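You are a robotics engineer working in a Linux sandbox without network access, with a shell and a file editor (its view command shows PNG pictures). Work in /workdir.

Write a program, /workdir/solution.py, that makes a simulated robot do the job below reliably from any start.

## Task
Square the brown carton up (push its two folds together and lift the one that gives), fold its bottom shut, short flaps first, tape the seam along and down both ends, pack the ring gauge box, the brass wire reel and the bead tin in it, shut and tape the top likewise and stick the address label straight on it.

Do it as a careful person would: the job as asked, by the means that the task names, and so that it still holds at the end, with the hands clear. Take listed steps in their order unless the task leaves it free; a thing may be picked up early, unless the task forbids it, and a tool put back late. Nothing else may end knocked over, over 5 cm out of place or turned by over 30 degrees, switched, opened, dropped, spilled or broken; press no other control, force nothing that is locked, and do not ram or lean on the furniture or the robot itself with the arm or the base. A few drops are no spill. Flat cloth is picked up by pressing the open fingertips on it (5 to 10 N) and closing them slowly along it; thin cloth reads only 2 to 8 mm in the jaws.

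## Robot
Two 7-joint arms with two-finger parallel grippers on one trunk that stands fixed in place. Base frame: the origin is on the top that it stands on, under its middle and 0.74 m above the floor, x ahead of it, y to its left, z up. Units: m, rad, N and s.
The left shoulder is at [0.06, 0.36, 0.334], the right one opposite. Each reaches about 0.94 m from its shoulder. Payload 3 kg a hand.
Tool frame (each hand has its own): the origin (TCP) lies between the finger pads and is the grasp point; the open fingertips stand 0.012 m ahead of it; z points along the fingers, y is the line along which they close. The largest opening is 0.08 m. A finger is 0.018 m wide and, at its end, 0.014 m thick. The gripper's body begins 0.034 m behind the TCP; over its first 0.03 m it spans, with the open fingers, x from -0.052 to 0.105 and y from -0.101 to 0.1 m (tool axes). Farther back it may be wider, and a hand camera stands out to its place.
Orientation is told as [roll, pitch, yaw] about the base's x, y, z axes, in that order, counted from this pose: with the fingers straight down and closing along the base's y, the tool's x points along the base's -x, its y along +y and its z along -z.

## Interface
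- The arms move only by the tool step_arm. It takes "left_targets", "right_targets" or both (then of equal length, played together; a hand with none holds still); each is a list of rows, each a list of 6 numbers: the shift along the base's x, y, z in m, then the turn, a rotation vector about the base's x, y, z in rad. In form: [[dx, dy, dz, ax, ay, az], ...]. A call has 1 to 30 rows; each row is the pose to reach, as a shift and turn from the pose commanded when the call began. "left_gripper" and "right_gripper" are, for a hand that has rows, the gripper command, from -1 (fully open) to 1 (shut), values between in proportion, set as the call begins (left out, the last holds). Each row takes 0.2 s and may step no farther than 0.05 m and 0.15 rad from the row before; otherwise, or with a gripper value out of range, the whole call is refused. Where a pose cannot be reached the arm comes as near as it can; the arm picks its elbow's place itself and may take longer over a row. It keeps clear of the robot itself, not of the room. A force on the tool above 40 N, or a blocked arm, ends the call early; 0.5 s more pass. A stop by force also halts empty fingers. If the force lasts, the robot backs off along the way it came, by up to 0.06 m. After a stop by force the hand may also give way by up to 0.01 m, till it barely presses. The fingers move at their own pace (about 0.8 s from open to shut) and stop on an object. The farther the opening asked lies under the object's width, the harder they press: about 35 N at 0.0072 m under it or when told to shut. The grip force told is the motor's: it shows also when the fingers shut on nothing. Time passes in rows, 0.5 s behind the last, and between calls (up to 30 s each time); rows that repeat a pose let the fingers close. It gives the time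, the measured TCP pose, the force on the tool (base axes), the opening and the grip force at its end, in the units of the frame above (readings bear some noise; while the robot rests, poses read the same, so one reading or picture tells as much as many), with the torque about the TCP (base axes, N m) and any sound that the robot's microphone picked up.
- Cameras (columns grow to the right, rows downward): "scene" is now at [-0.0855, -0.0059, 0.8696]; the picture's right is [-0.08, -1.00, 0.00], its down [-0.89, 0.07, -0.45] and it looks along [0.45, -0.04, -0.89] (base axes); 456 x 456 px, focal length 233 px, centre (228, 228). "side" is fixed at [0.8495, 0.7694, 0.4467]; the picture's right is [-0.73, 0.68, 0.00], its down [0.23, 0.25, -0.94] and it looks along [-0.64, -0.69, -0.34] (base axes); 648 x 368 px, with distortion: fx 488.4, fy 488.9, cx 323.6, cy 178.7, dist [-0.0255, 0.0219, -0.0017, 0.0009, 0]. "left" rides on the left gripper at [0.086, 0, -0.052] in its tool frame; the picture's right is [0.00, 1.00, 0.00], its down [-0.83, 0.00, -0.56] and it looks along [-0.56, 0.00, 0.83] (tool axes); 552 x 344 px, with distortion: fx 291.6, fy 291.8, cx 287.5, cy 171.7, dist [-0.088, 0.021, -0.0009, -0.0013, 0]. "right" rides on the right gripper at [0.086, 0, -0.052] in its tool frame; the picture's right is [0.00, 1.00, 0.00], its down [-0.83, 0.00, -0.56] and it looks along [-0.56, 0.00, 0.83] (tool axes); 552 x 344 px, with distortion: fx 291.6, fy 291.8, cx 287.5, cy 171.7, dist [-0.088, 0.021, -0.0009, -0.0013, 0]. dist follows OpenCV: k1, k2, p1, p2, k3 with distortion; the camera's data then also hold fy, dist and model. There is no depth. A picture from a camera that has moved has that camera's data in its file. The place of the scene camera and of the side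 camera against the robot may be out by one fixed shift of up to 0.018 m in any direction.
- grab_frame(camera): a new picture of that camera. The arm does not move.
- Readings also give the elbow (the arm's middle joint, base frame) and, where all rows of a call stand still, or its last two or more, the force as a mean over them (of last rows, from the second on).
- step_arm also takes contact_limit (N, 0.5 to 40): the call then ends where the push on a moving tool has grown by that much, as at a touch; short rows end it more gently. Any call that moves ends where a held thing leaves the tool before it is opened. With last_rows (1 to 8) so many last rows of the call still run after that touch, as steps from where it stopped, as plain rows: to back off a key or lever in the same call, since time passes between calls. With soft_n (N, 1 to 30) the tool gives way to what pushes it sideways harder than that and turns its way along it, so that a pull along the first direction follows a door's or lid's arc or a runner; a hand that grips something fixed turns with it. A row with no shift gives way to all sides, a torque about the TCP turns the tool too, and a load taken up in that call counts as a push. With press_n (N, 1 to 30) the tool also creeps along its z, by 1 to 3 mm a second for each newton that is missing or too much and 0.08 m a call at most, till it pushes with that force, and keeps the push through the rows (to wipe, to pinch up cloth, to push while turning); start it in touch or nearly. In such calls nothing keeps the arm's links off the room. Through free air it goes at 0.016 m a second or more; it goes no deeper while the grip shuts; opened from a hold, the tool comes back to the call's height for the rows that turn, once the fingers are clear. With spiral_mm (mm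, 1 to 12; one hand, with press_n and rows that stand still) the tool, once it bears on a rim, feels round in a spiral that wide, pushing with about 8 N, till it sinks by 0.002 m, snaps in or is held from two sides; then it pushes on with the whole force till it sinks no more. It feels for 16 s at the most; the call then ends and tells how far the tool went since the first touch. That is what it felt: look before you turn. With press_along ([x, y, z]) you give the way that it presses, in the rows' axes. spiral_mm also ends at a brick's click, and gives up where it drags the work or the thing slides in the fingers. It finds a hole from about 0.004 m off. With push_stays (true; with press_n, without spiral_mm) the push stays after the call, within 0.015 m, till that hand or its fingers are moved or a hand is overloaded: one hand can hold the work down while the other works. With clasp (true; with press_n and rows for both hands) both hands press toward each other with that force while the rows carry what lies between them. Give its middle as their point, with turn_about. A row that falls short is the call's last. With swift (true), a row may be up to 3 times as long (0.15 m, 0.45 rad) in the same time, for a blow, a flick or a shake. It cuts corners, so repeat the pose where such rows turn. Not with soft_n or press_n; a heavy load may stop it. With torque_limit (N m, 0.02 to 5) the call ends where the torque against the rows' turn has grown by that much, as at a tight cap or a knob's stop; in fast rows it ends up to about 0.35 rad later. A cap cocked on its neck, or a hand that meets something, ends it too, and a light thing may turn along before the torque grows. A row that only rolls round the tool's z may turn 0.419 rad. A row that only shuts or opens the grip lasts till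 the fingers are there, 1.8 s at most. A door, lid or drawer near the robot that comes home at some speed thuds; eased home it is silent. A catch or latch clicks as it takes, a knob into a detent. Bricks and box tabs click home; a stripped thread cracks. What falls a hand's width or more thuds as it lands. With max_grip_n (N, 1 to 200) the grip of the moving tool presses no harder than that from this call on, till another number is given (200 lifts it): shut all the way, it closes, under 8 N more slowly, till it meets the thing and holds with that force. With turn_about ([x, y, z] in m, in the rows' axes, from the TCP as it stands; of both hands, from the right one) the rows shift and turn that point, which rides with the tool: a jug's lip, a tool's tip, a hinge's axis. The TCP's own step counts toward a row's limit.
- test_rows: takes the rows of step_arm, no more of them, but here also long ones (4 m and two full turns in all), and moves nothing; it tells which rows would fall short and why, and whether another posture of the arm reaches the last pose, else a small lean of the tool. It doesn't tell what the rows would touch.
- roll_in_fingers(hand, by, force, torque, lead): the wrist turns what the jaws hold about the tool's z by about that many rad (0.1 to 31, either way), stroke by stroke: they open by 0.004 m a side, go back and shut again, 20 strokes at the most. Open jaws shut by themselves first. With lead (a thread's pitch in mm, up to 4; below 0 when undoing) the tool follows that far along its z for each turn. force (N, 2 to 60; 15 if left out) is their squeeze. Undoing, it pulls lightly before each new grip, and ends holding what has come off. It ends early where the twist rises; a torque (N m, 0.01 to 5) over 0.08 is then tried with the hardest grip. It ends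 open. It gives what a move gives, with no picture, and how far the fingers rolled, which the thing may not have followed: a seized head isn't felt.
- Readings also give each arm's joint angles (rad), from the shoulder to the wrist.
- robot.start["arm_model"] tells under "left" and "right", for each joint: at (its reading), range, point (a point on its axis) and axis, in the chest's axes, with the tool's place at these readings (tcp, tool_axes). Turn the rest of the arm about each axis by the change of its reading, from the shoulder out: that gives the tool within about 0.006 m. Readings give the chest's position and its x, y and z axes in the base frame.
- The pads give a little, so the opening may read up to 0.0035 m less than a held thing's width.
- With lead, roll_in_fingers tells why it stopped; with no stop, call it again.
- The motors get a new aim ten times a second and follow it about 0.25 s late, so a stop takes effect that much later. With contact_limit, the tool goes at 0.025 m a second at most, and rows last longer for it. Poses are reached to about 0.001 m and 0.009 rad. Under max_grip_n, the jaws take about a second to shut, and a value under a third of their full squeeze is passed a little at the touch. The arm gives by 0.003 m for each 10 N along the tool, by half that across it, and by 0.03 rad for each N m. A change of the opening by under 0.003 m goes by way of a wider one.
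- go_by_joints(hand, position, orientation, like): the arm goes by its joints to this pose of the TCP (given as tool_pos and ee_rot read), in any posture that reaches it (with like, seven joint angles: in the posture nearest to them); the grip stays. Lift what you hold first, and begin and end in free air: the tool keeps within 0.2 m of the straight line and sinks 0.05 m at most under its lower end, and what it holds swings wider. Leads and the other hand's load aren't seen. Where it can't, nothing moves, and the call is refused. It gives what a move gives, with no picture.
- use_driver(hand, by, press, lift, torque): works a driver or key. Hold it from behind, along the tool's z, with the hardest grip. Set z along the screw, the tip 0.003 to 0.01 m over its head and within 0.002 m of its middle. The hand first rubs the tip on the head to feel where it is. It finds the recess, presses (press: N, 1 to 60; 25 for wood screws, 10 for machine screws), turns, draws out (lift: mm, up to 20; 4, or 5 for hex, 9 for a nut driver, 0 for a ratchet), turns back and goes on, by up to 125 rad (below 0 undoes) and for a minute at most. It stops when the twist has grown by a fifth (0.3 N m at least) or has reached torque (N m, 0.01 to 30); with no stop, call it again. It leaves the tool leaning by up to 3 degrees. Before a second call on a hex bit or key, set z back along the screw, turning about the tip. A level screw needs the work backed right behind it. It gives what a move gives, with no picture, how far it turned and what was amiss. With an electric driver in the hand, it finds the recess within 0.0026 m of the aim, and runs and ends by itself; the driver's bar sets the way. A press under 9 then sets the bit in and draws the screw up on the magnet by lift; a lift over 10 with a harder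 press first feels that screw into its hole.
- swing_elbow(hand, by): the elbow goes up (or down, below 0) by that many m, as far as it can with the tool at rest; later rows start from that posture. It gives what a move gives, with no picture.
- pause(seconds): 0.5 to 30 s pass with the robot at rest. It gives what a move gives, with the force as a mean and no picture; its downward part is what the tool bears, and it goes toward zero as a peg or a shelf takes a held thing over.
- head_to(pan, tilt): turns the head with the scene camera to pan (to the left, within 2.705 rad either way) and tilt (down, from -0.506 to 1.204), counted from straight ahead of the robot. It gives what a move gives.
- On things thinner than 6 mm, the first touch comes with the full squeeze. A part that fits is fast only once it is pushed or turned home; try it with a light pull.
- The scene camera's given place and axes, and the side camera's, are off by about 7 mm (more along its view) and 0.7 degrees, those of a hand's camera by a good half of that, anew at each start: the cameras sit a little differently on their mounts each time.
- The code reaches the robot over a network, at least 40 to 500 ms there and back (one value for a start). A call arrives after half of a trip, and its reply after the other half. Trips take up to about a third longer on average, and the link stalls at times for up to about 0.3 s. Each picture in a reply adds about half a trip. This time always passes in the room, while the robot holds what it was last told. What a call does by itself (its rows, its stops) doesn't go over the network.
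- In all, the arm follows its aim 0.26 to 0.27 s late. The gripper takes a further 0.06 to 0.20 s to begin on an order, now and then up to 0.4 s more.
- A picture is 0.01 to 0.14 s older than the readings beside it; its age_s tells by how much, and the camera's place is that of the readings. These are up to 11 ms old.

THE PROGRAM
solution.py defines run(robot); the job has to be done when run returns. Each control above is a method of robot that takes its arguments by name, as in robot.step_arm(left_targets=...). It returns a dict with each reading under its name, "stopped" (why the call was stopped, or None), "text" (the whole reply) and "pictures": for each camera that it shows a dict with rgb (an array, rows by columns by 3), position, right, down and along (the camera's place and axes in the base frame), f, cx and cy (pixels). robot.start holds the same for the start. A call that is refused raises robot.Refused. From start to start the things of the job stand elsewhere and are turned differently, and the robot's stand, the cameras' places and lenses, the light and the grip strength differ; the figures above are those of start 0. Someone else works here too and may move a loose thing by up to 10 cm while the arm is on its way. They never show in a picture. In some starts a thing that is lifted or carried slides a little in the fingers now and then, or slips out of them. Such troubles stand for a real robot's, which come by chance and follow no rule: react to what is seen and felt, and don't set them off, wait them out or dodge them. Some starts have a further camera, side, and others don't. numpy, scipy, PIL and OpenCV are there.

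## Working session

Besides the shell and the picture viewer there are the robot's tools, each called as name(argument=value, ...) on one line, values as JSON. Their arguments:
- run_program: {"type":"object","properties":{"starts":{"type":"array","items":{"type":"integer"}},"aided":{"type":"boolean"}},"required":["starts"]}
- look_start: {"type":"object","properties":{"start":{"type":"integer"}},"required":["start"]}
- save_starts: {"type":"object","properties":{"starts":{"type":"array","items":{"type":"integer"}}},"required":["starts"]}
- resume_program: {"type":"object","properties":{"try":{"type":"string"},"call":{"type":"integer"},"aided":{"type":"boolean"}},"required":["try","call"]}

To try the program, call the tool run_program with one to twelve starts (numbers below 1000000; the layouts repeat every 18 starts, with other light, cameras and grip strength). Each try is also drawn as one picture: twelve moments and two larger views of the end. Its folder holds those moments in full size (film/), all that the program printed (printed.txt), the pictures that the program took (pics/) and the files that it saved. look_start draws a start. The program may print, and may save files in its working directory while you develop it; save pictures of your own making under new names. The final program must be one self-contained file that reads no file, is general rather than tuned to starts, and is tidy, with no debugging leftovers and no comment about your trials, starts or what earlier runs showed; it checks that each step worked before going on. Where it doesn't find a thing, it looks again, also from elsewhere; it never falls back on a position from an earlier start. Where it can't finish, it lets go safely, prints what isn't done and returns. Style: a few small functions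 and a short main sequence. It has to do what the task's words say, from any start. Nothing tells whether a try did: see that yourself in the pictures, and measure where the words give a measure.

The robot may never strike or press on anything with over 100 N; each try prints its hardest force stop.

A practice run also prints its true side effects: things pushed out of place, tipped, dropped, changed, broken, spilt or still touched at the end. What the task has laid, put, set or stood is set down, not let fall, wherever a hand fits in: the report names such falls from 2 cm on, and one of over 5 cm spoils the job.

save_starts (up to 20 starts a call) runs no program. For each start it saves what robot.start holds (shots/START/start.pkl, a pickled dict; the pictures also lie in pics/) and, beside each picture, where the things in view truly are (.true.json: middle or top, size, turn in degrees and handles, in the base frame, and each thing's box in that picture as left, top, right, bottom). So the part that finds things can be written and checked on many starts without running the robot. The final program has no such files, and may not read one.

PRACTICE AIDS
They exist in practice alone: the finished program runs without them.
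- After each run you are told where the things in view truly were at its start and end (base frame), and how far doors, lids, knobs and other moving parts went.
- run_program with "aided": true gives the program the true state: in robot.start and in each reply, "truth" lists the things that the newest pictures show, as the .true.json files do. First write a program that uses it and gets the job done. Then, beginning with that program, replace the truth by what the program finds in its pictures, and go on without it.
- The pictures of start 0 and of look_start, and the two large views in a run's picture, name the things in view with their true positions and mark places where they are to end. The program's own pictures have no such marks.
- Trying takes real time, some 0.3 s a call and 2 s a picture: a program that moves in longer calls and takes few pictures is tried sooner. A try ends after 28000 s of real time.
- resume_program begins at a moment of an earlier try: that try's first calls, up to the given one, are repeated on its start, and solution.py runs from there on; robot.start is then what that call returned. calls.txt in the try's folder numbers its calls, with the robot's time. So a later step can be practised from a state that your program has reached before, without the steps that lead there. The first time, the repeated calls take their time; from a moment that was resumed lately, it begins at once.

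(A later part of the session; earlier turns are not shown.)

run_program(starts=[36,38,42,45,47,48,49,52], aided=true)

```text
start 36: the program ran to its end; ended at 404 s after 138 calls; force stops 1, the hardest at 41 N; side effects: kit carton back top is still touched; kit carton front top is still touched; picture: runs/041_start36/film.png
truly, at the start (base frame, m): brown carton middle [0.254, 0.135, 0.002], turned 90.0 degrees; ring gauge box middle [0.359, -0.137, 0.019], turned -79.0 degrees; brown carton inside top [0.299, 0.135, 0.079], turned 90.0 degrees; brass wire reel middle [0.268, -0.113, 0.017], turned -79.0 degrees; bead tin middle [0.284, -0.197, 0.018], turned -79.0 degrees; address label middle [0.08, -0.13, 0.075], turned 90.0 degrees; brown carton back bottom flap middle [0.343, 0.285, 0.011], turned to 0.0 degrees (shut 90.0, open 0.0); brown carton right bottom flap middle [0.339, 0.315, 0.004], turned to -0.0 degrees (shut 90.0, open 0.0); brown carton front bottom flap middle [0.343, 0.135, 0.002], turned to 0.0 degrees (shut 90.0, open 0.0); brown carton back wall middle [0.254, 0.285, 0.011], turned to 178.0 degrees (shut 90.0, open 0.0); brown carton left bottom flap middle [0.339, 0.105, 0.008], turned to 0.0 degrees (shut 90.0, open 0.0)
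truly, at the end (base frame, m): brown carton middle [0.242, 0.151, 0.053], turned 77.0 degrees; ring gauge box middle [0.323, -0.146, 0.019], turned -66.0 degrees; brown carton inside top [0.316, 0.133, 0.008], turned 77.0 degrees; brass wire reel middle [0.229, -0.142, 0.017], turned -66.0 degrees; bead tin middle [0.263, -0.221, 0.018], turned -66.0 degrees; address label middle [0.08, -0.13, 0.075], turned 90.0 degrees; brown carton front top flap middle [0.241, 0.151, 0.141], turned to -1.5 degrees (shut 90.0, open 0.0); brown carton back top flap middle [0.396, 0.114, 0.141], turned to -7.0 degrees (shut 90.0, open 0.0); brown carton left top flap middle [0.293, 0.03, 0.137], turned to 1.2 degrees (shut 90.0, open 0.0); brown carton right top flap middle [0.341, 0.237, 0.137], turned to -0.0 degrees (shut 90.0, open 0.0); brown carton back wall middle [0.391, 0.116, 0.052], turned to 90.0 degrees (shut 90.0, open 0.0); brown carton left wall middle [0.292, 0.029, 0.052], turned to 90.0 degrees (shut 90.0, open 0.0); brown carton right wall middle [0.341, 0.237, 0.052], turned to 90.0 degrees (shut 90.0, open 0.0); brown carton front bottom flap middle [0.279, 0.142, 0.002], turned to 89.9 degrees (shut 90.0, open 0.0); brown carton left bottom flap middle [0.301, 0.066, 0.006], turned to 89.7 degrees (shut 90.0, open 0.0); brown carton back bottom flap middle [0.354, 0.124, 0.002], turned to 90.0 degrees (shut 90.0, open 0.0)
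truly, parts that move: brown carton back bottom flap turns from 90 (shut) to 0 (open) degrees: 0 at the start, -0.6 to 90.3 on the way, 90 at the end; brown carton right bottom flap turns from 90 (shut) to 0 (open) degrees: -0 at the start, -0 to 92.5 on the way, 88.6 at the end; brown carton front bottom flap turns from 90 (shut) to 0 (open) degrees: 0 at the start, -3 to 90.3 on the way, 89.9 at the end; brown carton back wall turns from 90 (shut) to 0 (open) degrees: 178 at the start, 45 to 178 on the way, 90 at the end; brown carton left bottom flap turns from 90 (shut) to 0 (open) degrees: 0 at the start, 0 to 92.4 on the way, 89.7 at the end; brown carton back top flap turns from 90 (shut) to 0 (open) degrees: 0 at the start, -7 to 4.9 on the way, -7 at the end; brown carton left wall turns from 90 (shut) to 0 (open) degrees: 2 at the start, 2 to 135 on the way, 90 at the end; brown carton front top flap turns from 90 (shut) to 0 (open) degrees: 0 at the start, -1.5 to 7.6 on the way, -1.5 at the end
survey@0 square_up@5 shut_bottom@40 turn_over@103 FAILED at call 133: Trouble('a move was stopped in row 13 (left hand): the force on the tool passed its limit at 41 N (the readings are from after the stop); the commanded pose is now the measured one') require:26 <- move:181 <- go:189 <- splay_front_flap:773 <- g:61
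   [135] final backb=90 backt=-7 backW=90 frontb=90 frontt=-2 leftb=90 leftt=1 leftW=90 rightt=-0 rightW=90 ([0.242, 0.151, 0.053], 77.0, 90) ([0.316, 0.133, 0.008], 77.0)

start 38: the program ran to its end; ended at 200 s after 79 calls; force stops 0; side effects: kit carton back bottom is still touched; kit carton front bottom is still touched; kit gun is still touched; picture: runs/041_start38/film.png
truly, at the start (base frame, m): ring gauge box middle [0.299, -0.213, 0.019], turned -76.0 degrees; brown carton inside top [0.299, 0.135, 0.079], turned 90.0 degrees; brass wire reel middle [0.206, -0.193, 0.017], turned -76.0 degrees; bead tin middle [0.227, -0.276, 0.018], turned -76.0 degrees; address label middle [0.08, -0.13, 0.075], turned 90.0 degrees; brown carton back bottom flap middle [0.343, 0.285, 0.011], turned to 0.0 degrees (shut 90.0, open 0.0); brown carton front bottom flap middle [0.343, 0.135, 0.002], turned to 0.0 degrees (shut 90.0, open 0.0); brown carton left bottom flap middle [0.339, 0.105, 0.008], turned to 0.0 degrees (shut 90.0, open 0.0); brown carton right bottom flap middle [0.339, 0.315, 0.004], turned to -0.0 degrees (shut 90.0, open 0.0)
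truly, at the end (base frame, m): brown carton middle [0.386, 0.126, 0.126], turned 78.0 degrees; ring gauge box middle [0.299, -0.213, 0.019], turned -76.0 degrees; brown carton inside top [0.311, 0.142, 0.171], turned 78.0 degrees; brass wire reel middle [0.206, -0.193, 0.017], turned -76.0 degrees; bead tin middle [0.227, -0.276, 0.018], turned -76.0 degrees; address label middle [0.08, -0.13, 0.075], turned 90.0 degrees; brown carton left bottom flap middle [0.299, 0.078, 0.173], turned to 90.0 degrees (shut 90.0, open 0.0); brown carton left wall middle [0.289, 0.041, 0.126], turned to 87.4 degrees (shut 90.0, open 0.0); brown carton front bottom flap middle [0.349, 0.134, 0.177], turned to 90.3 degrees (shut 90.0, open 0.0); red tape gun middle [0.354, 0.336, 0.236], turned -99.0 degrees; brown carton back bottom flap middle [0.275, 0.156, 0.177], turned to 90.3 degrees (shut 90.0, open 0.0); brown carton back wall middle [0.238, 0.165, 0.127], turned to 92.6 degrees (shut 90.0, open 0.0); brown carton right bottom flap middle [0.325, 0.213, 0.173], turned to 90.0 degrees (shut 90.0, open 0.0); brown carton left top flap middle [0.289, 0.041, 0.041], turned to 0.0 degrees (shut 90.0, open 0.0); brown carton front top flap middle [0.384, 0.126, 0.038], turned to 3.6 degrees (shut 90.0, open 0.0); brown carton back top flap middle [0.238, 0.165, 0.038], turned to 0.1 degrees (shut 90.0, open 0.0)
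truly, parts that move: brown carton back bottom flap turns from 90 (shut) to 0 (open) degrees: 0 at the start, -0.8 to 90.3 on the way, 90.3 at the end; brown carton front bottom flap turns from 90 (shut) to 0 (open) degrees: 0 at the start, -1.4 to 90.3 on the way, 90.3 at the end; brown carton left bottom flap turns from 90 (shut) to 0 (open) degrees: 0 at the start, 0 to 93.1 on the way, 90 at the end; brown carton right bottom flap turns from 90 (shut) to 0 (open) degrees: -0 at the start, -0 to 92.1 on the way, 90 at the end; brown carton back wall turns from 90 (shut) to 0 (open) degrees: 178 at the start, 45 to 178 on the way, 92.6 at the end; brown carton right wall turns from 90 (shut) to 0 (open) degrees: 2 at the start, 2 to 135 on the way, 87.4 at the end; brown carton back top flap turns from 90 (shut) to 0 (open) degrees: 0 at the start, 0 to 3.6 on the way, 0.1 at the end; brown carton left wall turns from 90 (shut) to 0 (open) degrees: 2 at the start, 2 to 135 on the way, 87.4 at the end
survey@0 square_up@5 shut_bottom@40 FAILED at call 77: Trouble('the roller does not meet the carton') require:26 <- tape_seam:677 <- g:61 <- shut_and_tape:712 <- shut_bottom:719
   [79] final backb=90 backt=0 backW=93 frontb=90 frontt=4 leftb=90 leftt=0 leftW=87 rightb=90 ([0.386, 0.126, 0.126], 78.0, 90) ([0.311, 0.142, 0.171], 78.0)

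start 42: the program ran to its end; ended at 348 s after 123 calls; force stops 0; side effects: kit tray was pushed out of place; picture: runs/041_start42/film.png
truly, at the start (base frame, m): brown carton middle [0.287, 0.174, 0.002], turned 94.0 degrees; ring gauge box middle [0.271, -0.22, 0.019], turned -117.0 degrees; brown carton inside top [0.332, 0.178, 0.079], turned 94.0 degrees; brass wire reel middle [0.215, -0.144, 0.017], turned -117.0 degrees; bead tin middle [0.176, -0.22, 0.018], turned -117.0 degrees; address label middle [0.044, -0.146, 0.075], turned 91.0 degrees; brown carton back bottom flap middle [0.364, 0.33, 0.011], turned to 0.0 degrees (shut 90.0, open 0.0); brown carton front bottom flap middle [0.376, 0.181, 0.002], turned to 0.0 degrees (shut 90.0, open 0.0); brown carton left bottom flap middle [0.374, 0.151, 0.008], turned to 0.0 degrees (shut 90.0, open 0.0); brown carton back wall middle [0.276, 0.324, 0.011], turned to 178.0 degrees (shut 90.0, open 0.0); brown carton left wall middle [0.289, 0.144, 0.008], turned to 2.0 degrees (shut 90.0, open 0.0); brown carton back top flap middle [0.187, 0.317, 0.011], turned to 0.0 degrees (shut 90.0, open 0.0); picking tray middle [0.231, -0.199, 0.006], turned -117.0 degrees
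truly, at the end (base frame, m): brown carton middle [0.221, -0.074, 0.127], turned 26.0 degrees; ring gauge box middle [0.238, -0.26, 0.019], turned -110.0 degrees; brown carton inside top [0.188, -0.005, 0.171], turned 26.0 degrees; brass wire reel middle [0.173, -0.191, 0.017], turned -110.0 degrees; bead tin middle [0.143, -0.271, 0.018], turned -110.0 degrees; address label middle [0.044, -0.146, 0.075], turned 91.0 degrees; brown carton right bottom flap middle [0.252, 0.028, 0.173], turned to 89.9 degrees (shut 90.0, open 0.0); brown carton right wall middle [0.286, 0.044, 0.127], turned to 87.5 degrees (shut 90.0, open 0.0); brown carton front bottom flap middle [0.204, -0.039, 0.177], turned to 89.9 degrees (shut 90.0, open 0.0); brown carton back bottom flap middle [0.176, 0.033, 0.177], turned to 90.2 degrees (shut 90.0, open 0.0); brown carton right top flap middle [0.287, 0.043, 0.042], turned to -0.0 degrees (shut 90.0, open 0.0); brown carton left bottom flap middle [0.129, -0.035, 0.173], turned to 89.9 degrees (shut 90.0, open 0.0); brown carton back wall middle [0.16, 0.067, 0.127], turned to 92.5 degrees (shut 90.0, open 0.0); brown carton front top flap middle [0.221, -0.073, 0.038], turned to 0.7 degrees (shut 90.0, open 0.0)
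truly, parts that move: brown carton back bottom flap turns from 90 (shut) to 0 (open) degrees: 0 at the start, -0.6 to 90.3 on the way, 90.2 at the end; brown carton front bottom flap turns from 90 (shut) to 0 (open) degrees: 0 at the start, -1.9 to 90.3 on the way, 89.9 at the end; brown carton left bottom flap turns from 90 (shut) to 0 (open) degrees: 0 at the start, 0 to 90.9 on the way, 89.9 at the end; brown carton back wall turns from 90 (shut) to 0 (open) degrees: 178 at the start, 45 to 178 on the way, 92.5 at the end; brown carton left wall turns from 90 (shut) to 0 (open) degrees: 2 at the start, 2 to 135 on the way, 87.5 at the end; brown carton back top flap turns from 90 (shut) to 0 (open) degrees: 0 at the start, -11 to 4.5 on the way, -0.5 at the end; brown carton front top flap turns from 90 (shut) to 0 (open) degrees: 0 at the start, -0.3 to 4.2 on the way, 0.7 at the end; brown carton left top flap turns from 90 (shut) to 0 (open) degrees: 0 at the start, 0 to 0 on the way, 0 at the end
survey@0 square_up@5 shut_bottom@52 turn_over@112 FAILED at call 121: Trouble('the carton does not stand as it should') look_at_carton:590 <- g:61 <- turn_over:779 <- run:80
   [123] final backb=90 backW=92 frontb=90 frontt=1 leftb=90 rightb=90 rightt=-0 rightW=88 ([0.221, -0.074, 0.127], 26.0, 90) ([0.188, -0.005, 0.171], 26.0)

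start 45: the program ran to its end; ended at 78 s after 37 calls; force stops 0; side effects: none; picture: runs/041_start45/film.png
truly, at the start (base frame, m): brown carton middle [0.299, 0.159, 0.002], turned 104.0 degrees; ring gauge box middle [0.231, -0.128, 0.019], turned 85.0 degrees; brown carton inside top [0.342, 0.17, 0.079], turned 104.0 degrees; brass wire reel middle [0.312, -0.177, 0.017], turned 85.0 degrees; bead tin middle [0.319, -0.091, 0.018], turned 85.0 degrees; address label middle [0.079, -0.166, 0.075], turned 108.0 degrees; brown carton back bottom flap middle [0.348, 0.326, 0.011], turned to 0.0 degrees (shut 90.0, open 0.0); brown carton front bottom flap middle [0.385, 0.181, 0.002], turned to 0.0 degrees (shut 90.0, open 0.0); brown carton left bottom flap middle [0.389, 0.151, 0.008], turned to 0.0 degrees (shut 90.0, open 0.0); brown carton right bottom flap middle [0.337, 0.354, 0.004], turned to -0.0 degrees (shut 90.0, open 0.0); picking tray middle [0.276, -0.132, 0.006], turned 85.0 degrees; brown carton back wall middle [0.262, 0.305, 0.011], turned to 178.0 degrees (shut 90.0, open 0.0); brown carton left wall middle [0.306, 0.13, 0.008], turned to 2.0 degrees (shut 90.0, open 0.0)
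truly, at the end (base frame, m): brown carton middle [0.331, 0.142, 0.002], turned 88.0 degrees; ring gauge box middle [0.231, -0.128, 0.019], turned 85.0 degrees; brown carton inside top [0.375, 0.14, 0.079], turned 88.0 degrees; brass wire reel middle [0.312, -0.177, 0.017], turned 85.0 degrees; bead tin middle [0.319, -0.091, 0.018], turned 85.0 degrees; address label middle [0.079, -0.166, 0.075], turned 108.0 degrees; brown carton right bottom flap middle [0.423, 0.318, 0.004], turned to 0.0 degrees (shut 90.0, open 0.0); brown carton back bottom flap middle [0.426, 0.288, 0.011], turned to 0.0 degrees (shut 90.0, open 0.0); picking tray middle [0.276, -0.132, 0.006], turned 85.0 degrees; brown carton back wall middle [0.337, 0.292, 0.011], turned to 178.0 degrees (shut 90.0, open 0.0); brown carton left bottom flap middle [0.414, 0.109, 0.008], turned to 0.0 degrees (shut 90.0, open 0.0); brown carton back top flap middle [0.248, 0.296, 0.011], turned to 0.0 degrees (shut 90.0, open 0.0); brown carton left wall middle [0.329, 0.112, 0.008], turned to 2.0 degrees (shut 90.0, open 0.0); brown carton front bottom flap middle [0.419, 0.138, 0.002], turned to 0.1 degrees (shut 90.0, open 0.0); red tape gun middle [0.233, 0.52, 0.029], turned -168.0 degrees; brown carton left top flap middle [0.245, 0.116, 0.008], turned to 0.1 degrees (shut 90.0, open 0.0)
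truly, parts that move: brown carton back bottom flap turns from 90 (shut) to 0 (open) degrees: 0 at the start, 0 to 0 on the way, 0 at the end; brown carton front bottom flap turns from 90 (shut) to 0 (open) degrees: 0 at the start, 0 to 0.1 on the way, 0.1 at the end; brown carton left bottom flap turns from 90 (shut) to 0 (open) degrees: 0 at the start, 0 to 0 on the way, 0 at the end; brown carton right bottom flap turns from 90 (shut) to 0 (open) degrees: -0 at the start, -0 to -0 on the way, 0 at the end; brown carton back wall turns from 90 (shut) to 0 (open) degrees: 178 at the start, 178 to 178 on the way, 178 at the end; brown carton left wall turns from 90 (shut) to 0 (open) degrees: 2 at the start, 2 to 2 on the way, 2 at the end; brown carton back top flap turns from 90 (shut) to 0 (open) degrees: 0 at the start, 0 to 0 on the way, 0 at the end; brown carton front top flap turns from 90 (shut) to 0 (open) degrees: 0 at the start, 0 to 0.1 on the way, 0.1 at the end
survey@0 square_up@5 FAILED at call 35: Trouble('the flat carton does not slide to the edge') drag_to_edge:497 <- g:61 <- square_up:559 <- run:80
   [37] final backb=0 backt=0 backW=178 frontb=0 leftb=0 leftt=0 leftW=2 rightb=0 ([0.331, 0.142, 0.002], 88.0, 0) ([0.375, 0.14, 0.079], 88.0)

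start 47: the program ran to its end; ended at 666 s after 253 calls; force stops 0; side effects: kit carton front top is still touched; kit gun is still touched; picture: runs/041_start47/film.png
truly, at the start (base frame, m): brown carton middle [0.156, 0.158, 0.002], turned 60.0 degrees; ring gauge box middle [0.204, -0.205, 0.019], turned 148.0 degrees; brown carton inside top [0.195, 0.136, 0.079], turned 60.0 degrees; brass wire reel middle [0.285, -0.156, 0.017], turned 148.0 degrees; bead tin middle [0.212, -0.11, 0.018], turned 148.0 degrees; address label middle [0.04, -0.133, 0.075], turned 83.0 degrees; brown carton right bottom flap middle [0.321, 0.27, 0.004], turned to -0.0 degrees (shut 90.0, open 0.0); brown carton back bottom flap middle [0.309, 0.242, 0.011], turned to 0.0 degrees (shut 90.0, open 0.0); brown carton back wall middle [0.232, 0.287, 0.011], turned to 178.0 degrees (shut 90.0, open 0.0); brown carton front bottom flap middle [0.233, 0.113, 0.002], turned to 0.0 degrees (shut 90.0, open 0.0)
truly, at the end (base frame, m): brown carton middle [0.21, 0.14, 0.052], turned 80.0 degrees; address label middle [0.04, -0.133, 0.075], turned 83.0 degrees; brown carton front top flap middle [0.247, 0.133, 0.103], turned to 90.3 degrees (shut 90.0, open 0.0); red tape gun middle [0.262, 0.017, 0.259], turned 79.0 degrees; brown carton right top flap middle [0.299, 0.198, 0.099], turned to 90.0 degrees (shut 90.0, open 0.0); brown carton left top flap middle [0.273, 0.063, 0.099], turned to 90.0 degrees (shut 90.0, open 0.0); brown carton back top flap middle [0.324, 0.127, 0.103], turned to 90.3 degrees (shut 90.0, open 0.0); brown carton front bottom flap middle [0.247, 0.133, 0.002], turned to 90.0 degrees (shut 90.0, open 0.0); brown carton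 right wall middle [0.304, 0.235, 0.052], turned to 87.5 degrees (shut 90.0, open 0.0); brown carton left wall middle [0.268, 0.025, 0.052], turned to 87.5 degrees (shut 90.0, open 0.0); brown carton back wall middle [0.362, 0.12, 0.052], turned to 92.5 degrees (shut 90.0, open 0.0); picking tray middle [0.228, -0.167, 0.006], turned 148.0 degrees; label feeder middle [0.014, -0.13, 0.038], turned 83.0 degrees
truly, parts that move: brown carton right bottom flap turns from 90 (shut) to 0 (open) degrees: -0 at the start, -0 to 92.8 on the way, 89.7 at the end; brown carton back bottom flap turns from 90 (shut) to 0 (open) degrees: 0 at the start, -0.5 to 90.3 on the way, 90 at the end; brown carton back wall turns from 90 (shut) to 0 (open) degrees: 178 at the start, 45 to 178 on the way, 92.5 at the end; brown carton front bottom flap turns from 90 (shut) to 0 (open) degrees: 0 at the start, -1.6 to 90.3 on the way, 90 at the end; brown carton back top flap turns from 90 (shut) to 0 (open) degrees: 0 at the start, -128.8 to 90.3 on the way, 90.3 at the end; brown carton left bottom flap turns from 90 (shut) to 0 (open) degrees: 0 at the start, 0 to 92.8 on the way, 89.7 at the end; brown carton left wall turns from 90 (shut) to 0 (open) degrees: 2 at the start, 2 to 135 on the way, 87.5 at the end; brown carton front top flap turns from 90 (shut) to 0 (open) degrees: 0 at the start, -2.4 to 90.3 on the way, 90.3 at the end
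survey@0 square_up@5 shut_bottom@46 turn_over@108 pack@146 shut_top@198 FAILED at call 246: Trouble('a move was stopped in row 24 (right hand): the arm was blocked (hand on the other arm); the commanded pose is now the measured one') require:26 <- move:181 <- go:189 <- roll:669 <- tape_seam:689
   [248] final backt=90 frontb=90 frontt=90 leftb=90 leftt=90 leftW=88 rightb=90 rightt=90 rightW=88 box[0.299,0.123,0.019]/-11/0 tin[0.331,0.119,0.048]/-56/0 reel[0.275,0.128,0.047]/-102/0 ([0.21, 0.14, 0.052], 80.0, 90) ([0.285, 0.127, 0.008], 80.0)

start 48: the program ran to its end; ended at 116 s after 57 calls; force stops 0; side effects: none; picture: runs/041_start48/film.png
truly, at the start (base frame, m): brown carton middle [0.161, 0.103, 0.002], turned 56.0 degrees; ring gauge box middle [0.215, -0.108, 0.019], turned 2.0 degrees; brown carton inside top [0.198, 0.079, 0.079], turned 56.0 degrees; brass wire reel middle [0.175, -0.194, 0.017], turned 2.0 degrees; bead tin middle [0.261, -0.192, 0.018], turned 2.0 degrees; address label middle [0.038, -0.181, 0.075], turned 84.0 degrees; brown carton right bottom flap middle [0.332, 0.205, 0.004], turned to -0.0 degrees (shut 90.0, open 0.0); brown carton back bottom flap middle [0.318, 0.178, 0.011], turned to 0.0 degrees (shut 90.0, open 0.0)
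truly, at the end (base frame, m): brown carton middle [0.364, 0.118, 0.127], turned 78.0 degrees; ring gauge box middle [0.215, -0.108, 0.019], turned 2.0 degrees; brown carton inside top [0.289, 0.134, 0.171], turned 78.0 degrees; brass wire reel middle [0.175, -0.194, 0.017], turned 2.0 degrees; bead tin middle [0.261, -0.192, 0.018], turned 2.0 degrees; address label middle [0.038, -0.181, 0.075], turned 84.0 degrees; brown carton right bottom flap middle [0.379, 0.295, 0.211], turned to -0.0 degrees (shut 90.0, open 0.0); brown carton back bottom flap middle [0.344, 0.267, 0.215], turned to 0.0 degrees (shut 90.0, open 0.0); brown carton front bottom flap middle [0.364, 0.118, 0.215], turned to 0.7 degrees (shut 90.0, open 0.0); brown carton left bottom flap middle [0.329, 0.09, 0.211], turned to -0.9 degrees (shut 90.0, open 0.0); brown carton right wall middle [0.379, 0.295, 0.127], turned to 18.8 degrees (shut 90.0, open 0.0); brown carton back wall middle [0.344, 0.267, 0.127], turned to 161.2 degrees (shut 90.0, open 0.0); brown carton left wall middle [0.33, 0.09, 0.127], turned to 18.8 degrees (shut 90.0, open 0.0); brown carton right top flap middle [0.379, 0.295, 0.042], turned to -0.7 degrees (shut 90.0, open 0.0); brown carton back top flap middle [0.345, 0.267, 0.038], turned to 1.5 degrees (shut 90.0, open 0.0); brown carton left top flap middle [0.33, 0.09, 0.042], turned to 0.0 degrees (shut 90.0, open 0.0)
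truly, parts that move: brown carton right bottom flap turns from 90 (shut) to 0 (open) degrees: -0 at the start, -0 to -0 on the way, -0 at the end; brown carton back bottom flap turns from 90 (shut) to 0 (open) degrees: 0 at the start, 0 to 0 on the way, 0 at the end; brown carton back wall turns from 90 (shut) to 0 (open) degrees: 178 at the start, 131.1 to 178 on the way, 161.2 at the end; brown carton back top flap turns from 90 (shut) to 0 (open) degrees: 0 at the start, 0 to 1.6 on the way, 1.5 at the end; brown carton front bottom flap turns from 90 (shut) to 0 (open) degrees: 0 at the start, 0 to 1.9 on the way, 0.7 at the end; brown carton left bottom flap turns from 90 (shut) to 0 (open) degrees: 0 at the start, -0.9 to 0.7 on the way, -0.9 at the end; brown carton left wall turns from 90 (shut) to 0 (open) degrees: 2 at the start, 2 to 48.9 on the way, 18.8 at the end; brown carton front top flap turns from 90 (shut) to 0 (open) degrees: 0 at the start, 0 to 0.1 on the way, -0 at the end
survey@0 square_up@5 shut_bottom@46 FAILED at call 55: Trouble('the carton does not stand as it should') look_at_carton:590 <- g:61 <- shut_and_tape:708 <- shut_bottom:719 <- run:80
   [57] final backb=0 backt=2 backW=161 frontb=1 leftb=-1 leftt=0 leftW=19 rightb=-0 rightt=-1 rightW=19 ([0.364, 0.118, 0.127], 78.0, 90) ([0.289, 0.134, 0.171], 78.0)

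start 49: the program ran to its end; ended at 212 s after 93 calls; force stops 1, the hardest at 40 N; side effects: kit carton back bottom is still touched; kit carton front bottom is still touched; kit gun is still touched; picture: runs/041_start49/film.png
truly, at the start (base frame, m): brown carton middle [0.153, 0.143, 0.002], turned 96.0 degrees; ring gauge box middle [0.213, -0.097, 0.019], turned -18.0 degrees; brown carton inside top [0.197, 0.148, 0.079], turned 96.0 degrees; brass wire reel middle [0.147, -0.165, 0.017], turned -18.0 degrees; bead tin middle [0.228, -0.192, 0.018], turned -18.0 degrees; address label middle [0.008, -0.171, 0.075], turned 67.0 degrees; brown carton front bottom flap middle [0.241, 0.153, 0.002], turned to 0.0 degrees (shut 90.0, open 0.0); brown carton back bottom flap middle [0.225, 0.302, 0.011], turned to 0.0 degrees (shut 90.0, open 0.0); brown carton left bottom flap middle [0.241, 0.122, 0.008], turned to 0.0 degrees (shut 90.0, open 0.0)
truly, at the end (base frame, m): brown carton middle [0.311, 0.124, 0.126], turned 81.0 degrees; ring gauge box middle [0.213, -0.097, 0.019], turned -18.0 degrees; brown carton inside top [0.235, 0.136, 0.171], turned 81.0 degrees; brass wire reel middle [0.147, -0.165, 0.017], turned -18.0 degrees; bead tin middle [0.228, -0.192, 0.018], turned -18.0 degrees; address label middle [0.008, -0.171, 0.075], turned 67.0 degrees; brown carton left bottom flap middle [0.226, 0.071, 0.173], turned to 90.0 degrees (shut 90.0, open 0.0); brown carton left wall middle [0.219, 0.033, 0.126], turned to 87.4 degrees (shut 90.0, open 0.0); brown carton front bottom flap middle [0.273, 0.13, 0.177], turned to 90.3 degrees (shut 90.0, open 0.0); red tape gun middle [0.26, 0.258, 0.311], turned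 -102.0 degrees; brown carton back bottom flap middle [0.198, 0.148, 0.177], turned to 90.3 degrees (shut 90.0, open 0.0); brown carton back wall middle [0.16, 0.154, 0.126], turned to 92.6 degrees (shut 90.0, open 0.0); brown carton right bottom flap middle [0.244, 0.207, 0.173], turned to 90.0 degrees (shut 90.0, open 0.0); brown carton left top flap middle [0.219, 0.033, 0.041], turned to 0.0 degrees (shut 90.0, open 0.0); brown carton front top flap middle [0.307, 0.125, 0.038], turned to 5.8 degrees (shut 90.0, open 0.0); brown carton back top flap middle [0.159, 0.154, 0.038], turned to -1.3 degrees (shut 90.0, open 0.0)
truly, parts that move: brown carton front bottom flap turns from 90 (shut) to 0 (open) degrees: 0 at the start, -1.5 to 90.3 on the way, 90.3 at the end; brown carton back bottom flap turns from 90 (shut) to 0 (open) degrees: 0 at the start, 0 to 90.3 on the way, 90.3 at the end; brown carton left bottom flap turns from 90 (shut) to 0 (open) degrees: 0 at the start, 0 to 92.5 on the way, 90 at the end; brown carton back wall turns from 90 (shut) to 0 (open) degrees: 178 at the start, 45 to 178 on the way, 92.6 at the end; brown carton left wall turns from 90 (shut) to 0 (open) degrees: 2 at the start, 2 to 135 on the way, 87.4 at the end; brown carton back top flap turns from 90 (shut) to 0 (open) degrees: 0 at the start, -1.3 to 5.1 on the way, -1.3 at the end; brown carton left top flap turns from 90 (shut) to 0 (open) degrees: 0 at the start, 0 to 0 on the way, 0 at the end; brown carton front top flap turns from 90 (shut) to 0 (open) degrees: 0 at the start, -0.1 to 5.8 on the way, 5.8 at the end
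survey@0 square_up@5 shut_bottom@40 FAILED at call 83: Trouble('a move was stopped in row 1 (right hand): the force on the tool passed its limit at 40 N (the readings are from after the stop); the commanded pose is now the measured one') require:26 <- move:181 <- go:189 <- hold_back_flap:702 <- g:61
   [85] final backb=90 backt=-1 backW=93 frontb=90 frontt=6 leftb=90 leftt=0 leftW=87 rightb=90 ([0.311, 0.124, 0.126], 81.0, 90) ([0.235, 0.136, 0.171], 81.0)

start 52: the program ran to its end; ended at 630 s after 241 calls; force stops 0; side effects: kit carton front top is still touched; kit gun is still touched; picture: runs/041_start52/film.png
truly, at the start (base frame, m): brown carton middle [0.204, 0.135, 0.002], turned 90.0 degrees; ring gauge box middle [0.304, -0.124, 0.019], turned -107.0 degrees; brown carton inside top [0.249, 0.135, 0.079], turned 90.0 degrees; brass wire reel middle [0.235, -0.059, 0.017], turned -107.0 degrees; bead tin middle [0.21, -0.141, 0.018], turned -107.0 degrees; address label middle [0.03, -0.13, 0.075], turned 90.0 degrees; brown carton back bottom flap middle [0.293, 0.285, 0.011], turned to 0.0 degrees (shut 90.0, open 0.0)
truly, at the end (base frame, m): brown carton middle [0.213, 0.153, 0.052], turned 80.0 degrees; address label middle [0.03, -0.13, 0.075], turned 90.0 degrees; brown carton front top flap middle [0.251, 0.146, 0.103], turned to 90.3 degrees (shut 90.0, open 0.0); red tape gun middle [0.261, 0.041, 0.262], turned 81.0 degrees; brown carton left top flap middle [0.275, 0.075, 0.099], turned to 90.0 degrees (shut 90.0, open 0.0); brown carton right top flap middle [0.303, 0.21, 0.099], turned to 90.0 degrees (shut 90.0, open 0.0); brown carton back top flap middle [0.328, 0.138, 0.103], turned to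 90.3 degrees (shut 90.0, open 0.0); brown carton front bottom flap middle [0.251, 0.146, 0.002], turned to 90.0 degrees (shut 90.0, open 0.0); brown carton left wall middle [0.27, 0.037, 0.052], turned to 87.5 degrees (shut 90.0, open 0.0); brown carton right wall middle [0.309, 0.247, 0.052], turned to 87.5 degrees (shut 90.0, open 0.0); brown carton back wall middle [0.365, 0.131, 0.052], turned to 92.5 degrees (shut 90.0, open 0.0); picking tray middle [0.232, -0.113, 0.006], turned -94.0 degrees; label feeder middle [0.004, -0.13, 0.038], turned 90.0 degrees; carton leaflet middle [-0.216, 0.21, 0.133], turned 90.0 degrees
truly, parts that move: brown carton back bottom flap turns from 90 (shut) to 0 (open) degrees: 0 at the start, -0.7 to 90.3 on the way, 90 at the end; brown carton back wall turns from 90 (shut) to 0 (open) degrees: 178 at the start, 45 to 178 on the way, 92.5 at the end; brown carton front bottom flap turns from 90 (shut) to 0 (open) degrees: 0 at the start, -2.1 to 90.3 on the way, 90 at the end; brown carton left bottom flap turns from 90 (shut) to 0 (open) degrees: 0 at the start, 0 to 91.1 on the way, 89.7 at the end; brown carton left wall turns from 90 (shut) to 0 (open) degrees: 2 at the start, 2 to 135 on the way, 87.5 at the end; brown carton back top flap turns from 90 (shut) to 0 (open) degrees: 0 at the start, -128.9 to 90.3 on the way, 90.3 at the end; brown carton front top flap turns from 90 (shut) to 0 (open) degrees: 0 at the start, -2.1 to 90.3 on the way, 90.3 at the end; brown carton left top flap turns from 90 (shut) to 0 (open) degrees: 0 at the start, 0 to 90.3 on the way, 90 at the end
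survey@0 square_up@5 shut_bottom@40 turn_over@102 pack@139 shut_top@190 FAILED at call 236: Trouble('a move was stopped in row 19 (right hand): the arm was blocked (hand on the other arm); the commanded pose is now the measured one') require:26 <- move:181 <- go:189 <- roll:669 <- tape_seam:689
   [238] final backt=90 frontb=90 frontt=90 leftb=90 leftt=90 leftW=88 rightb=90 rightt=90 rightW=88 box[0.308,0.134,0.019]/-10/0 tin[0.329,0.13,0.048]/30/0 reel[0.282,0.141,0.047]/15/0 ([0.213, 0.153, 0.052], 80.0, 90) ([0.289, 0.139, 0.008], 80.0)
```

```bash
cd /workdir/runs; L(){ awk -v a=$2 -v b=$3 '{ if (match($0,/^ *\[[0-9]+\]/)) {n=substr($0,RSTART,RLENGTH); gsub(/[^0-9]/,"",n)}; if (n+0>=a && n+0<=b && $0 !~ /\] pic/) print}' $1/log.txt | cut -c1-${4:-210}; }; declare -f L > ../dev/L.sh; echo 45; L 041_start45 3 19; echo 48; L 041_start48 18 40 170
```

```text
45
   fit survey  [0.3529, -0.2685, 0.4789] yaw -90.2 shear 0.0 score 0.81
   fit best_place flat carton [0.3208, 0.0526, -0.0] yaw 12.9 shear 0.0 score 0.58
   fit best_place flat carton [0.2312, -0.1897, 0.0] yaw -6.4 shear 0.0 score 0.23
   fit best_place tape gun [0.0862, 0.5301, 0.029] yaw 11.1 shear -0.0 score 0.89
   fit best_place tape gun [0.1958, -0.1235, 0.029] yaw 30.4 shear -0.0 score 0.12
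   fit best_place address label [0.0967, 0.3197, 0.075] yaw -122.4 shear 0.0 score 0.30
   fit best_place address label [0.0785, -0.1677, 0.075] yaw 18.3 shear 0.0 score 0.95
   fit best_place tray [0.2779, -0.1056, 0.012] yaw 3.8 shear -0.0 score 0.35
   fit best_place tray [0.2748, -0.1343, 0.012] yaw -94.7 shear -0.0 score 0.80
   fit survey tray [0.4228, -0.0, 0.0] yaw 0.1 shear -0.0 score 0.39
== square_up
-- drag_to_edge
[6] st3 L p=[0.376 0.2249 0.2958] F=[-0.4 -0.2 1.0] T=[0.0 0.0 0.0] o=0.0798 q=[0.1 -0.1 0.1 2.3 0.2 1.7 0.2]  
   fit glance flat carton [0.3227, 0.056, -0.0] yaw 13.4 shear 0.0 score 0.60
[8] st24 L p=[0.4794 0.4 0.3307] F=[-0.1 0.1 -0.2] T=[0.0 -0.0 -0.0] o=0.0798 q=[-0.0 -0.4 -0.1 2.5 -0.0 1.0 -0.1]  
[8] st24 R p=[0.2906 0.1923 0.0432] F=[0.2 -0.5 0.5] T=[0.0 0.0 0.0] o=0.0802 q=[1.2 0.6 -0.0 2.0 0.0 0.5 -0.6]  
[9] st5 R p=[0.2902 0.1913 0.0245] F=[0.0 -1.5 4.8] T=[0.0 -0.0 -0.0] o=0.0801 q=[1.2 0.7 -0.0 2.0 0.0 0.5 -0.7]  
[10] st14 R p=[0.3281 0.1749 0.0245] F=[-3.1 1.2 6.7] T=[0.1 0.2 0.0] o=0.0802 q=[1.2 0.7 -0.1 2.0 0.1 0.5 -0.4]  
[11] st14 R p=[0.4496 -0.1496 0.298] F=[0.0 0.7 -0.5] T=[0.0 -0.0 -0.0] o=0.0802 q=[0.9 -0.3 -0.4 2.5 -0.2 1.0 -0.2]  
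[12] st6 L p=[0.4286 0.2113 0.2972] F=[0.8 0.2 -0.1] T=[0.0 -0.0 -0.0] o=0.0798 q=[0.1 0.1 0.1 2.1 0.2 1.7 0.2]  
   fit glance flat carton [0.3343, 0.041, 0.0] yaw 3.4 shear -0.0 score 0.61
[14] st13 L p=[0.4816 0.3996 0.3291] F=[-0.1 -0.3 -0.3] T=[0.0 0.0 -0.0] o=0.0798 q=[-0.0 -0.4 -0.1 2.5 -0.0 1.0 -0.1]  
[14] st13 R p=[0.3262 0.1811 0.044] F=[0.1 0.0 -0.2] T=[0.0 -0.0 0.0] o=0.0802 q=[1.2 0.6 -0.1 2.0 0.1 0.5 -0.6]  
[15] st5 R p=[0.3263 0.1812 0.0247] F=[-0.6 -1.1 4.3] T=[0.0 0.0 -0.1] o=0.0802 q=[1.2 0.7 -0.1 2.0 0.1 0.5 -0.6]  
[16] st10 R p=[0.3287 0.1752 0.0248] F=[-0.6 3.2 6.8] T=[0.0 -0.1 0.2] o=0.0801 q=[1.2 0.7 -0.1 2.0 0.2 0.5 -0.4]  
[17] st14 R p=[0.4493 -0.1529 0.2977] F=[0.2 0.0 0.7] T=[0.0 0.0 0.0] o=0.0802 q=[1.0 -0.3 -0.5 2.5 -0.2 1.0 -0.2]  
[18] st6 L p=[0.4293 0.2117 0.2973] F=[-0.6 0.4 0.1] T=[0.0 0.0 -0.0] o=0.0798 q=[0.1 0.1 0.1 2.1 0.2 1.7 0.2]  
   fit glance flat carton [0.3288, 0.0333, 0.0] yaw -0.0 shear 0.0 score 0.61
48
[18] st6 L p=[0.3817 0.211 0.2977] F=[-0.8 -1.2 1.2] T=[0.0 0.0 -0.0] o=0.0797 q=[0.2 -0.1 0.1 2.2 0.2 1.7 0.2]  
   fit glance flat carton [0.2553, 0.0351, 0.0] yaw -10.1 shear -0.0 score 0.59
   [20] drag_to_edge backb=0 backt=0 backW=178 frontb=0 frontt=0 leftb=0 leftt=0 leftW=2 rightb=-0 ([0.273, 0.137, 0.002], 80.0, 0) ([0.317, 0.129, 0.079], 80.0)
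-- squeeze
[21] st11 L p=[0.3223 0.415 0.0305] F=[0.9 0.1 0.5] T=[0.0 0.0 -0.0] o=0.0 q=[-0.1 0.2 -0.1 2.8 -0.2 0.6 -0.1]  
[21] st11 R p=[0.2508 0.0142 0.0299] F=[0.6 0.1 0.4] T=[0.0 0.0 0.0] o=0.0 q=[0.6 0.4 0.4 2.6 -0.7 0.2 0.2]  
[22] st4 L p=[0.3235 0.4153 0.0168] F=[-0.6 1.4 0.0] T=[-0.0 0.0 -0.0] o=0.0 q=[-0.1 0.3 -0.1 2.8 -0.2 0.6 -0.1]  
[22] st4 R p=[0.2518 0.0147 0.0149] F=[0.5 0.1 0.0] T=[0.0 0.0 -0.0] o=0.0 q=[0.6 0.5 0.3 2.6 -0.8 0.2 0.3]  
[23] st12 L p=[0.3212 0.4013 0.0171] F=[4.4 21.3 0.1] T=[0.2 -0.0 -0.0] o=0.0 q=[-0.0 0.3 -0.1 2.8 -0.2 0.6 -0.1]  
[23] st12 R p=[0.2541 0.0262 0.0142] F=[-2.1 -18.8 3.9] T=[-0.2 0.0 0.0] o=0.0 q=[0.6 0.5 0.4 2.5 -0.7 0.3 0.3]  
[24] st7 L p=[0.3208 0.3971 0.0482] F=[4.0 18.7 2.6] T=[0.1 0.0 -0.1] o=0.0 q=[-0.0 0.1 -0.1 2.8 -0.2 0.6 -0.1]  
[24] st7 R p=[0.254 0.0264 0.0141] F=[-1.9 -18.8 3.8] T=[-0.1 -0.0 0.0] o=0.0 q=[0.6 0.5 0.4 2.5 -0.7 0.3 0.3]  
[25] st7 L p=[0.3189 0.3884 0.0769] F=[1.4 6.0 0.6] T=[0.0 -0.0 0.0] o=0.0 q=[-0.0 0.0 -0.0 2.8 -0.2 0.7 -0.1]  
[25] st7 R p=[0.2541 0.0265 0.0139] F=[-1.2 -6.8 2.7] T=[0.0 0.0 0.0] o=0.0 q=[0.6 0.5 0.4 2.5 -0.7 0.2 0.3]  
[26] st23 L p=[0.3123 0.3534 0.1244] F=[1.5 6.0 6.0] T=[0.0 -0.1 0.0] o=0.0 q=[0.0 -0.2 0.0 2.9 -0.1 0.9 -0.1]  
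[26] st23 R p=[0.2531 0.0246 0.014] F=[-1.4 -7.4 -0.9] T=[-0.0 -0.0 0.0] o=0.0 q=[0.6 0.5 0.4 2.5 -0.7 0.2 0.3]  
[27] st8 L p=[0.3201 0.3969 0.0492] F=[0.8 7.0 2.2] T=[0.0 0.0 -0.0] o=0.0 q=[-0.0 0.1 -0.1 2.8 -0.2 0.7 -0.1]  
   [28] squeeze backb=0 backt=0 backW=165 frontb=0 frontt=0 leftb=0 leftt=0 leftW=15 rightb=-0 ([0.273, 0.138, 0.002], 80.0, 0) ([0.316, 0.131, 0.079], 80.0)
-- open_fully
[29] st19 R p=[0.4289 0.1097 0.1226] F=[0.5 -0.1 -0.2] T=[-0.0 0.0 -0.0] o=0.0201 q=[-0.2 1.3 0.9 1.6 0.5 1.4 -0.7]  
[30] go0 R p=[0.4285 0.11 0.082] F=[0.7 -0.1 0.6] T=[-0.0 0.1 0.0] o=0.0201 q=[0.6 1.1 -0.1 1.5 1.2 1.9 -1.0]  
[31] st5 R p=[0.4248 0.1109 0.0023] F=[-0.2 0.5 0.0] T=[0.0 -0.0 0.0] o=0.0201 q=[0.6 1.3 -0.0 1.3 1.2 1.8 -1.0]  
[32] st5 R p=[0.3941 0.1323 0.0021] F=[-0.2 0.2 -0.1] T=[0.0 0.0 0.0] o=0.0201 q=[0.6 1.2 -0.0 1.4 1.3 1.8 -1.1]  
[33] st5 R p=[0.394 0.1324 0.002] F=[0.2 -0.3 0.0] T=[-0.0 0.0 0.0] o=0.0022 q=[0.6 1.2 -0.0 1.4 1.3 1.8 -1.1]  
[34] st30 L p=[0.2794 0.1708 0.1099] F=[-0.2 -0.8 -0.1] T=[0.0 0.0 0.0] o=0.0 q=[0.3 -0.0 0.3 2.8 0.3 0.9 0.2]  
[35] st2 L p=[0.2788 0.1646 0.1022] F=[0.1 -0.4 -0.8] T=[0.0 0.0 -0.0] o=0.0 q=[0.3 -0.0 0.3 2.8 0.3 0.8 0.2]  
[36] pa0 L p=[0.2788 0.1648 0.1022] F=[0.2 -0.1 -0.7] T=[0.0 0.0 0.0] o=0.0 q=[0.3 -0.0 0.3 2.8 0.3 0.8 0.2]  
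[36] pa0 R p=[0.3941 0.1323 0.002] F=[0.1 0.9 -0.2] T=[0.0 -0.0 0.0] o=0.0022 q=[0.6 1.2 -0.0 1.4 1.3 1.8 -1.1]  
[37] st9 L p=[0.2988 0.2843 0.1496] F=[-0.4 0.0 -0.3] T=[-0.0 -0.0 -0.0] o=0.0 q=[0.2 -0.3 0.1 2.9 0.1 1.0 0.0]  
[38] st8 L p=[0.4809 0.4001 0.3295] F=[0.4 0.1 -0.6] T=[-0.0 0.0 -0.0] o=0.0 q=[-0.0 -0.4 -0.1 2.5 -0.0 1.1 -0.1]  
   [39] open_fully backb=0 backt=0 backW=170 frontb=0 frontt=0 leftb=1 leftt=0 leftW=10 rightb=-0 ([0.256, 0.145, 0.002], 78.0, 0) ([0.3, 0.135, 0.079], 78.0)
-- stand_up
[40] st29 R p=[0.3651 0.1343 0.2635] F=[-0.5 -2.0 16.4] T=[-0.1 0.0 -0.0] o=0.0022 q=[1.1 0.1 -0.1 2.3 0.4 0.4 -0.6]  
```

```bash
cd /workdir/runs; . ../dev/L.sh; for k in 36 38 42 47 48 49 52; do echo $k $(grep -h '\] squeeze' 041_start$k/log.txt | grep -o 'leftW=[0-9]*') $(grep -h -B4 '\] squeeze' 041_start$k/log.txt | grep -h 'st8 L' | cut -c1-75) $(grep -h '\] open_fully' 041_start$k/log.txt | grep -o 'leftW=[0-9]*') $(grep -h 'pa0 L' 041_start$k/log.txt | head -1| cut -c1-75) $(grep -c glance.flat 041_start$k/log.txt); done; echo 38; L 041_start38 58 79 190
```

```text
36 leftW=15 [21] st8 L p=[0.3454 0.4011 0.0498] F=[0.5 4.9 1.3] T=[0.0 0.0 -0.0] o=0.0 leftW=92 [30] pa0 L p=[0.3212 0.1682 0.1052] F=[-0.8 5.5 8.2] T=[-0.0 -0.0 0.0] o=0. 2
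38 leftW=15 [21] st8 L p=[0.3593 0.3998 0.0486] F=[1.0 4.5 1.0] T=[0.1 0.0 -0.0] o=0.0 leftW=92 [30] pa0 L p=[0.3265 0.1677 0.105] F=[-0.3 5.3 8.9] T=[0.0 -0.0 0.0] o=0.0 2
42 leftW=15 [33] st8 L p=[0.3598 0.402 0.0486] F=[-0.1 2.7 0.3] T=[0.0 0.0 0.0] o=0.0 q leftW=92 [42] pa0 L p=[0.3331 0.1686 0.1059] F=[0.0 4.6 12.3] T=[-0.1 0.0 -0.0] o=0. 4
47 leftW=15 [27] st8 L p=[0.31 0.3973 0.0494] F=[0.5 5.1 1.1] T=[0.0 0.0 -0.1] o=0.0002 leftW=92 [36] pa0 L p=[0.2763 0.1655 0.1043] F=[-0.3 5.7 9.2] T=[-0.0 -0.0 -0.0] o=0 3
48 leftW=15 [27] st8 L p=[0.3201 0.3969 0.0492] F=[0.8 7.0 2.2] T=[0.0 0.0 -0.0] o=0.0 leftW=10 [36] pa0 L p=[0.2788 0.1648 0.1022] F=[0.2 -0.1 -0.7] T=[0.0 0.0 0.0] o=0.0 3
49 leftW=15 [21] st8 L p=[0.3012 0.4007 0.0492] F=[0.9 2.8 0.7] T=[-0.0 0.0 -0.0] o=0.0 leftW=92 [30] pa0 L p=[0.2734 0.1661 0.1054] F=[-0.3 8.1 14.3] T=[-0.0 0.0 -0.0] o=0 2
52 leftW=15 [21] st8 L p=[0.2944 0.4 0.0485] F=[1.3 4.0 0.6] T=[0.0 -0.0 0.0] o=0.0002 leftW=92 [30] pa0 L p=[0.2706 0.1668 0.1052] F=[3.9 6.2 10.0] T=[-0.0 -0.0 0.0] o=0. 2
38
[58] st30 R p=[0.2528 0.0741 0.2128] F=[-5.0 -0.2 3.0] T=[-0.0 0.0 -0.0] o=0.0152 q=[0.7 -0.1 0.6 2.7 1.1 0.1 -1.1]  
[59] st7 R p=[0.295 0.0655 0.1992] F=[-2.8 0.8 3.3] T=[-0.0 0.1 -0.0] o=0.0168 q=[0.7 -0.0 0.5 2.6 1.2 0.1 -1.3]  
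[60] st8 R p=[0.2955 0.0651 0.193] F=[-3.2 -1.0 18.9] T=[-0.0 0.0 -0.0] o=0.0164 q=[0.7 0.0 0.5 2.6 1.3 0.1 -1.4]  
[61] st3 L p=[0.3773 0.1994 0.2711] F=[0.3 0.4 0.9] T=[0.0 -0.0 -0.0] o=0.05 q=[-1.5 0.5 2.0 2.4 -0.2 1.5 -2.7]  
   [62] fold_long_flaps backb=90 backt=0 backW=93 frontb=90 frontt=4 leftb=90 leftt=0 leftW=87 rightb=90 rightW=87 ([0.386, 0.126, 0.126], 78.0, 90) ([0.311, 0.142, 0.171], 78.0)
-- fetch_gun
[63] st16 L p=[0.5022 0.4003 0.3622] F=[-0.2 -0.6 0.0] T=[0.0 0.0 0.0] o=0.0799 q=[-2.0 0.3 2.0 2.1 -0.2 1.6 -1.5]  
[64] st15 L p=[0.4791 0.3608 0.3292] F=[0.1 -0.7 -0.6] T=[0.0 0.0 0.0] o=0.0799 q=[-2.3 0.5 2.4 2.5 -0.4 1.1 0.3]  
[65] go0 L p=[0.4795 0.3603 0.3298] F=[0.2 -1.3 0.1] T=[0.0 0.0 -0.0] o=0.0799 q=[-0.1 -0.4 0.1 2.5 0.0 1.0 -0.0]  
[66] st8 L p=[0.312 0.5897 0.2992] F=[0.6 1.3 0.2] T=[0.0 -0.0 0.0] o=0.0799 q=[-0.3 -0.1 -0.3 2.3 -0.3 1.7 -0.5]  
   fit glance tape gun [0.0689, 0.5599, 0.029] yaw 9.8 shear 0.0 score 0.81
[68] st8 L p=[0.2888 0.5721 0.068] F=[0.6 0.2 0.0] T=[0.0 -0.0 -0.0] o=0.0799 q=[-0.3 0.1 -0.3 2.7 -0.3 0.7 -0.3]  
[69] st3 L p=[0.2726 0.5682 0.0291] F=[-0.6 0.0 0.9] T=[0.0 -0.0 0.0] o=0.0799 q=[-0.4 0.3 -0.3 2.8 -0.3 0.5 -0.3]  
[70] st5 L p=[0.2727 0.5682 0.0293] F=[0.0 -0.9 0.9] T=[-0.1 -0.2 0.0] o=0.022 q=[-0.4 0.3 -0.3 2.8 -0.3 0.5 -0.3]  
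[71] st29 L p=[0.5039 0.4577 0.3596] F=[-0.9 0.0 -4.5] T=[-0.3 0.2 -0.0] o=0.022 q=[-0.1 -0.0 -0.1 2.0 -0.1 1.6 -2.7]  
[72] st4 L p=[0.4996 0.4497 0.3596] F=[0.2 -0.7 -4.6] T=[-0.1 0.2 0.0] o=0.022 q=[-0.1 -0.0 -0.1 2.0 -0.1 1.6 -3.1]  
   [73] fetch_gun backb=90 backt=0 backW=93 frontb=90 frontt=4 leftb=90 leftt=0 leftW=87 rightb=90 ([0.386, 0.126, 0.126], 78.0, 90) ([0.311, 0.142, 0.171], 78.0)
-- tape_seam
[74] st9 L p=[0.356 0.3528 0.4021] F=[0.9 0.8 -3.5] T=[-0.1 0.0 0.0] o=0.022 q=[0.1 -0.1 0.0 2.1 -0.1 2.3 -3.3]  
[75] go0 L p=[0.357 0.3524 0.403] F=[-0.3 0.0 -4.2] T=[-0.1 -0.0 0.0] o=0.022 q=[-1.4 0.8 1.8 2.0 -0.2 2.4 -2.5]  
[76] st5 L p=[0.3571 0.3555 0.2998] F=[0.5 4.6 -3.0] T=[0.7 -0.2 -0.1] o=0.0221 q=[-1.4 1.0 1.6 2.2 -0.3 2.2 -2.7]  
[77] st14 L p=[0.3532 0.3304 0.3025] F=[0.3 5.2 -4.0] T=[1.1 -0.2 -0.1] o=0.0256 q=[-1.3 1.0 1.6 2.2 -0.3 2.2 -2.7]  
   [79] final backb=90 backt=0 backW=93 frontb=90 frontt=4 leftb=90 leftt=0 leftW=87 rightb=90 ([0.386, 0.126, 0.126], 78.0, 90) ([0.311, 0.142, 0.171], 78.0)
```

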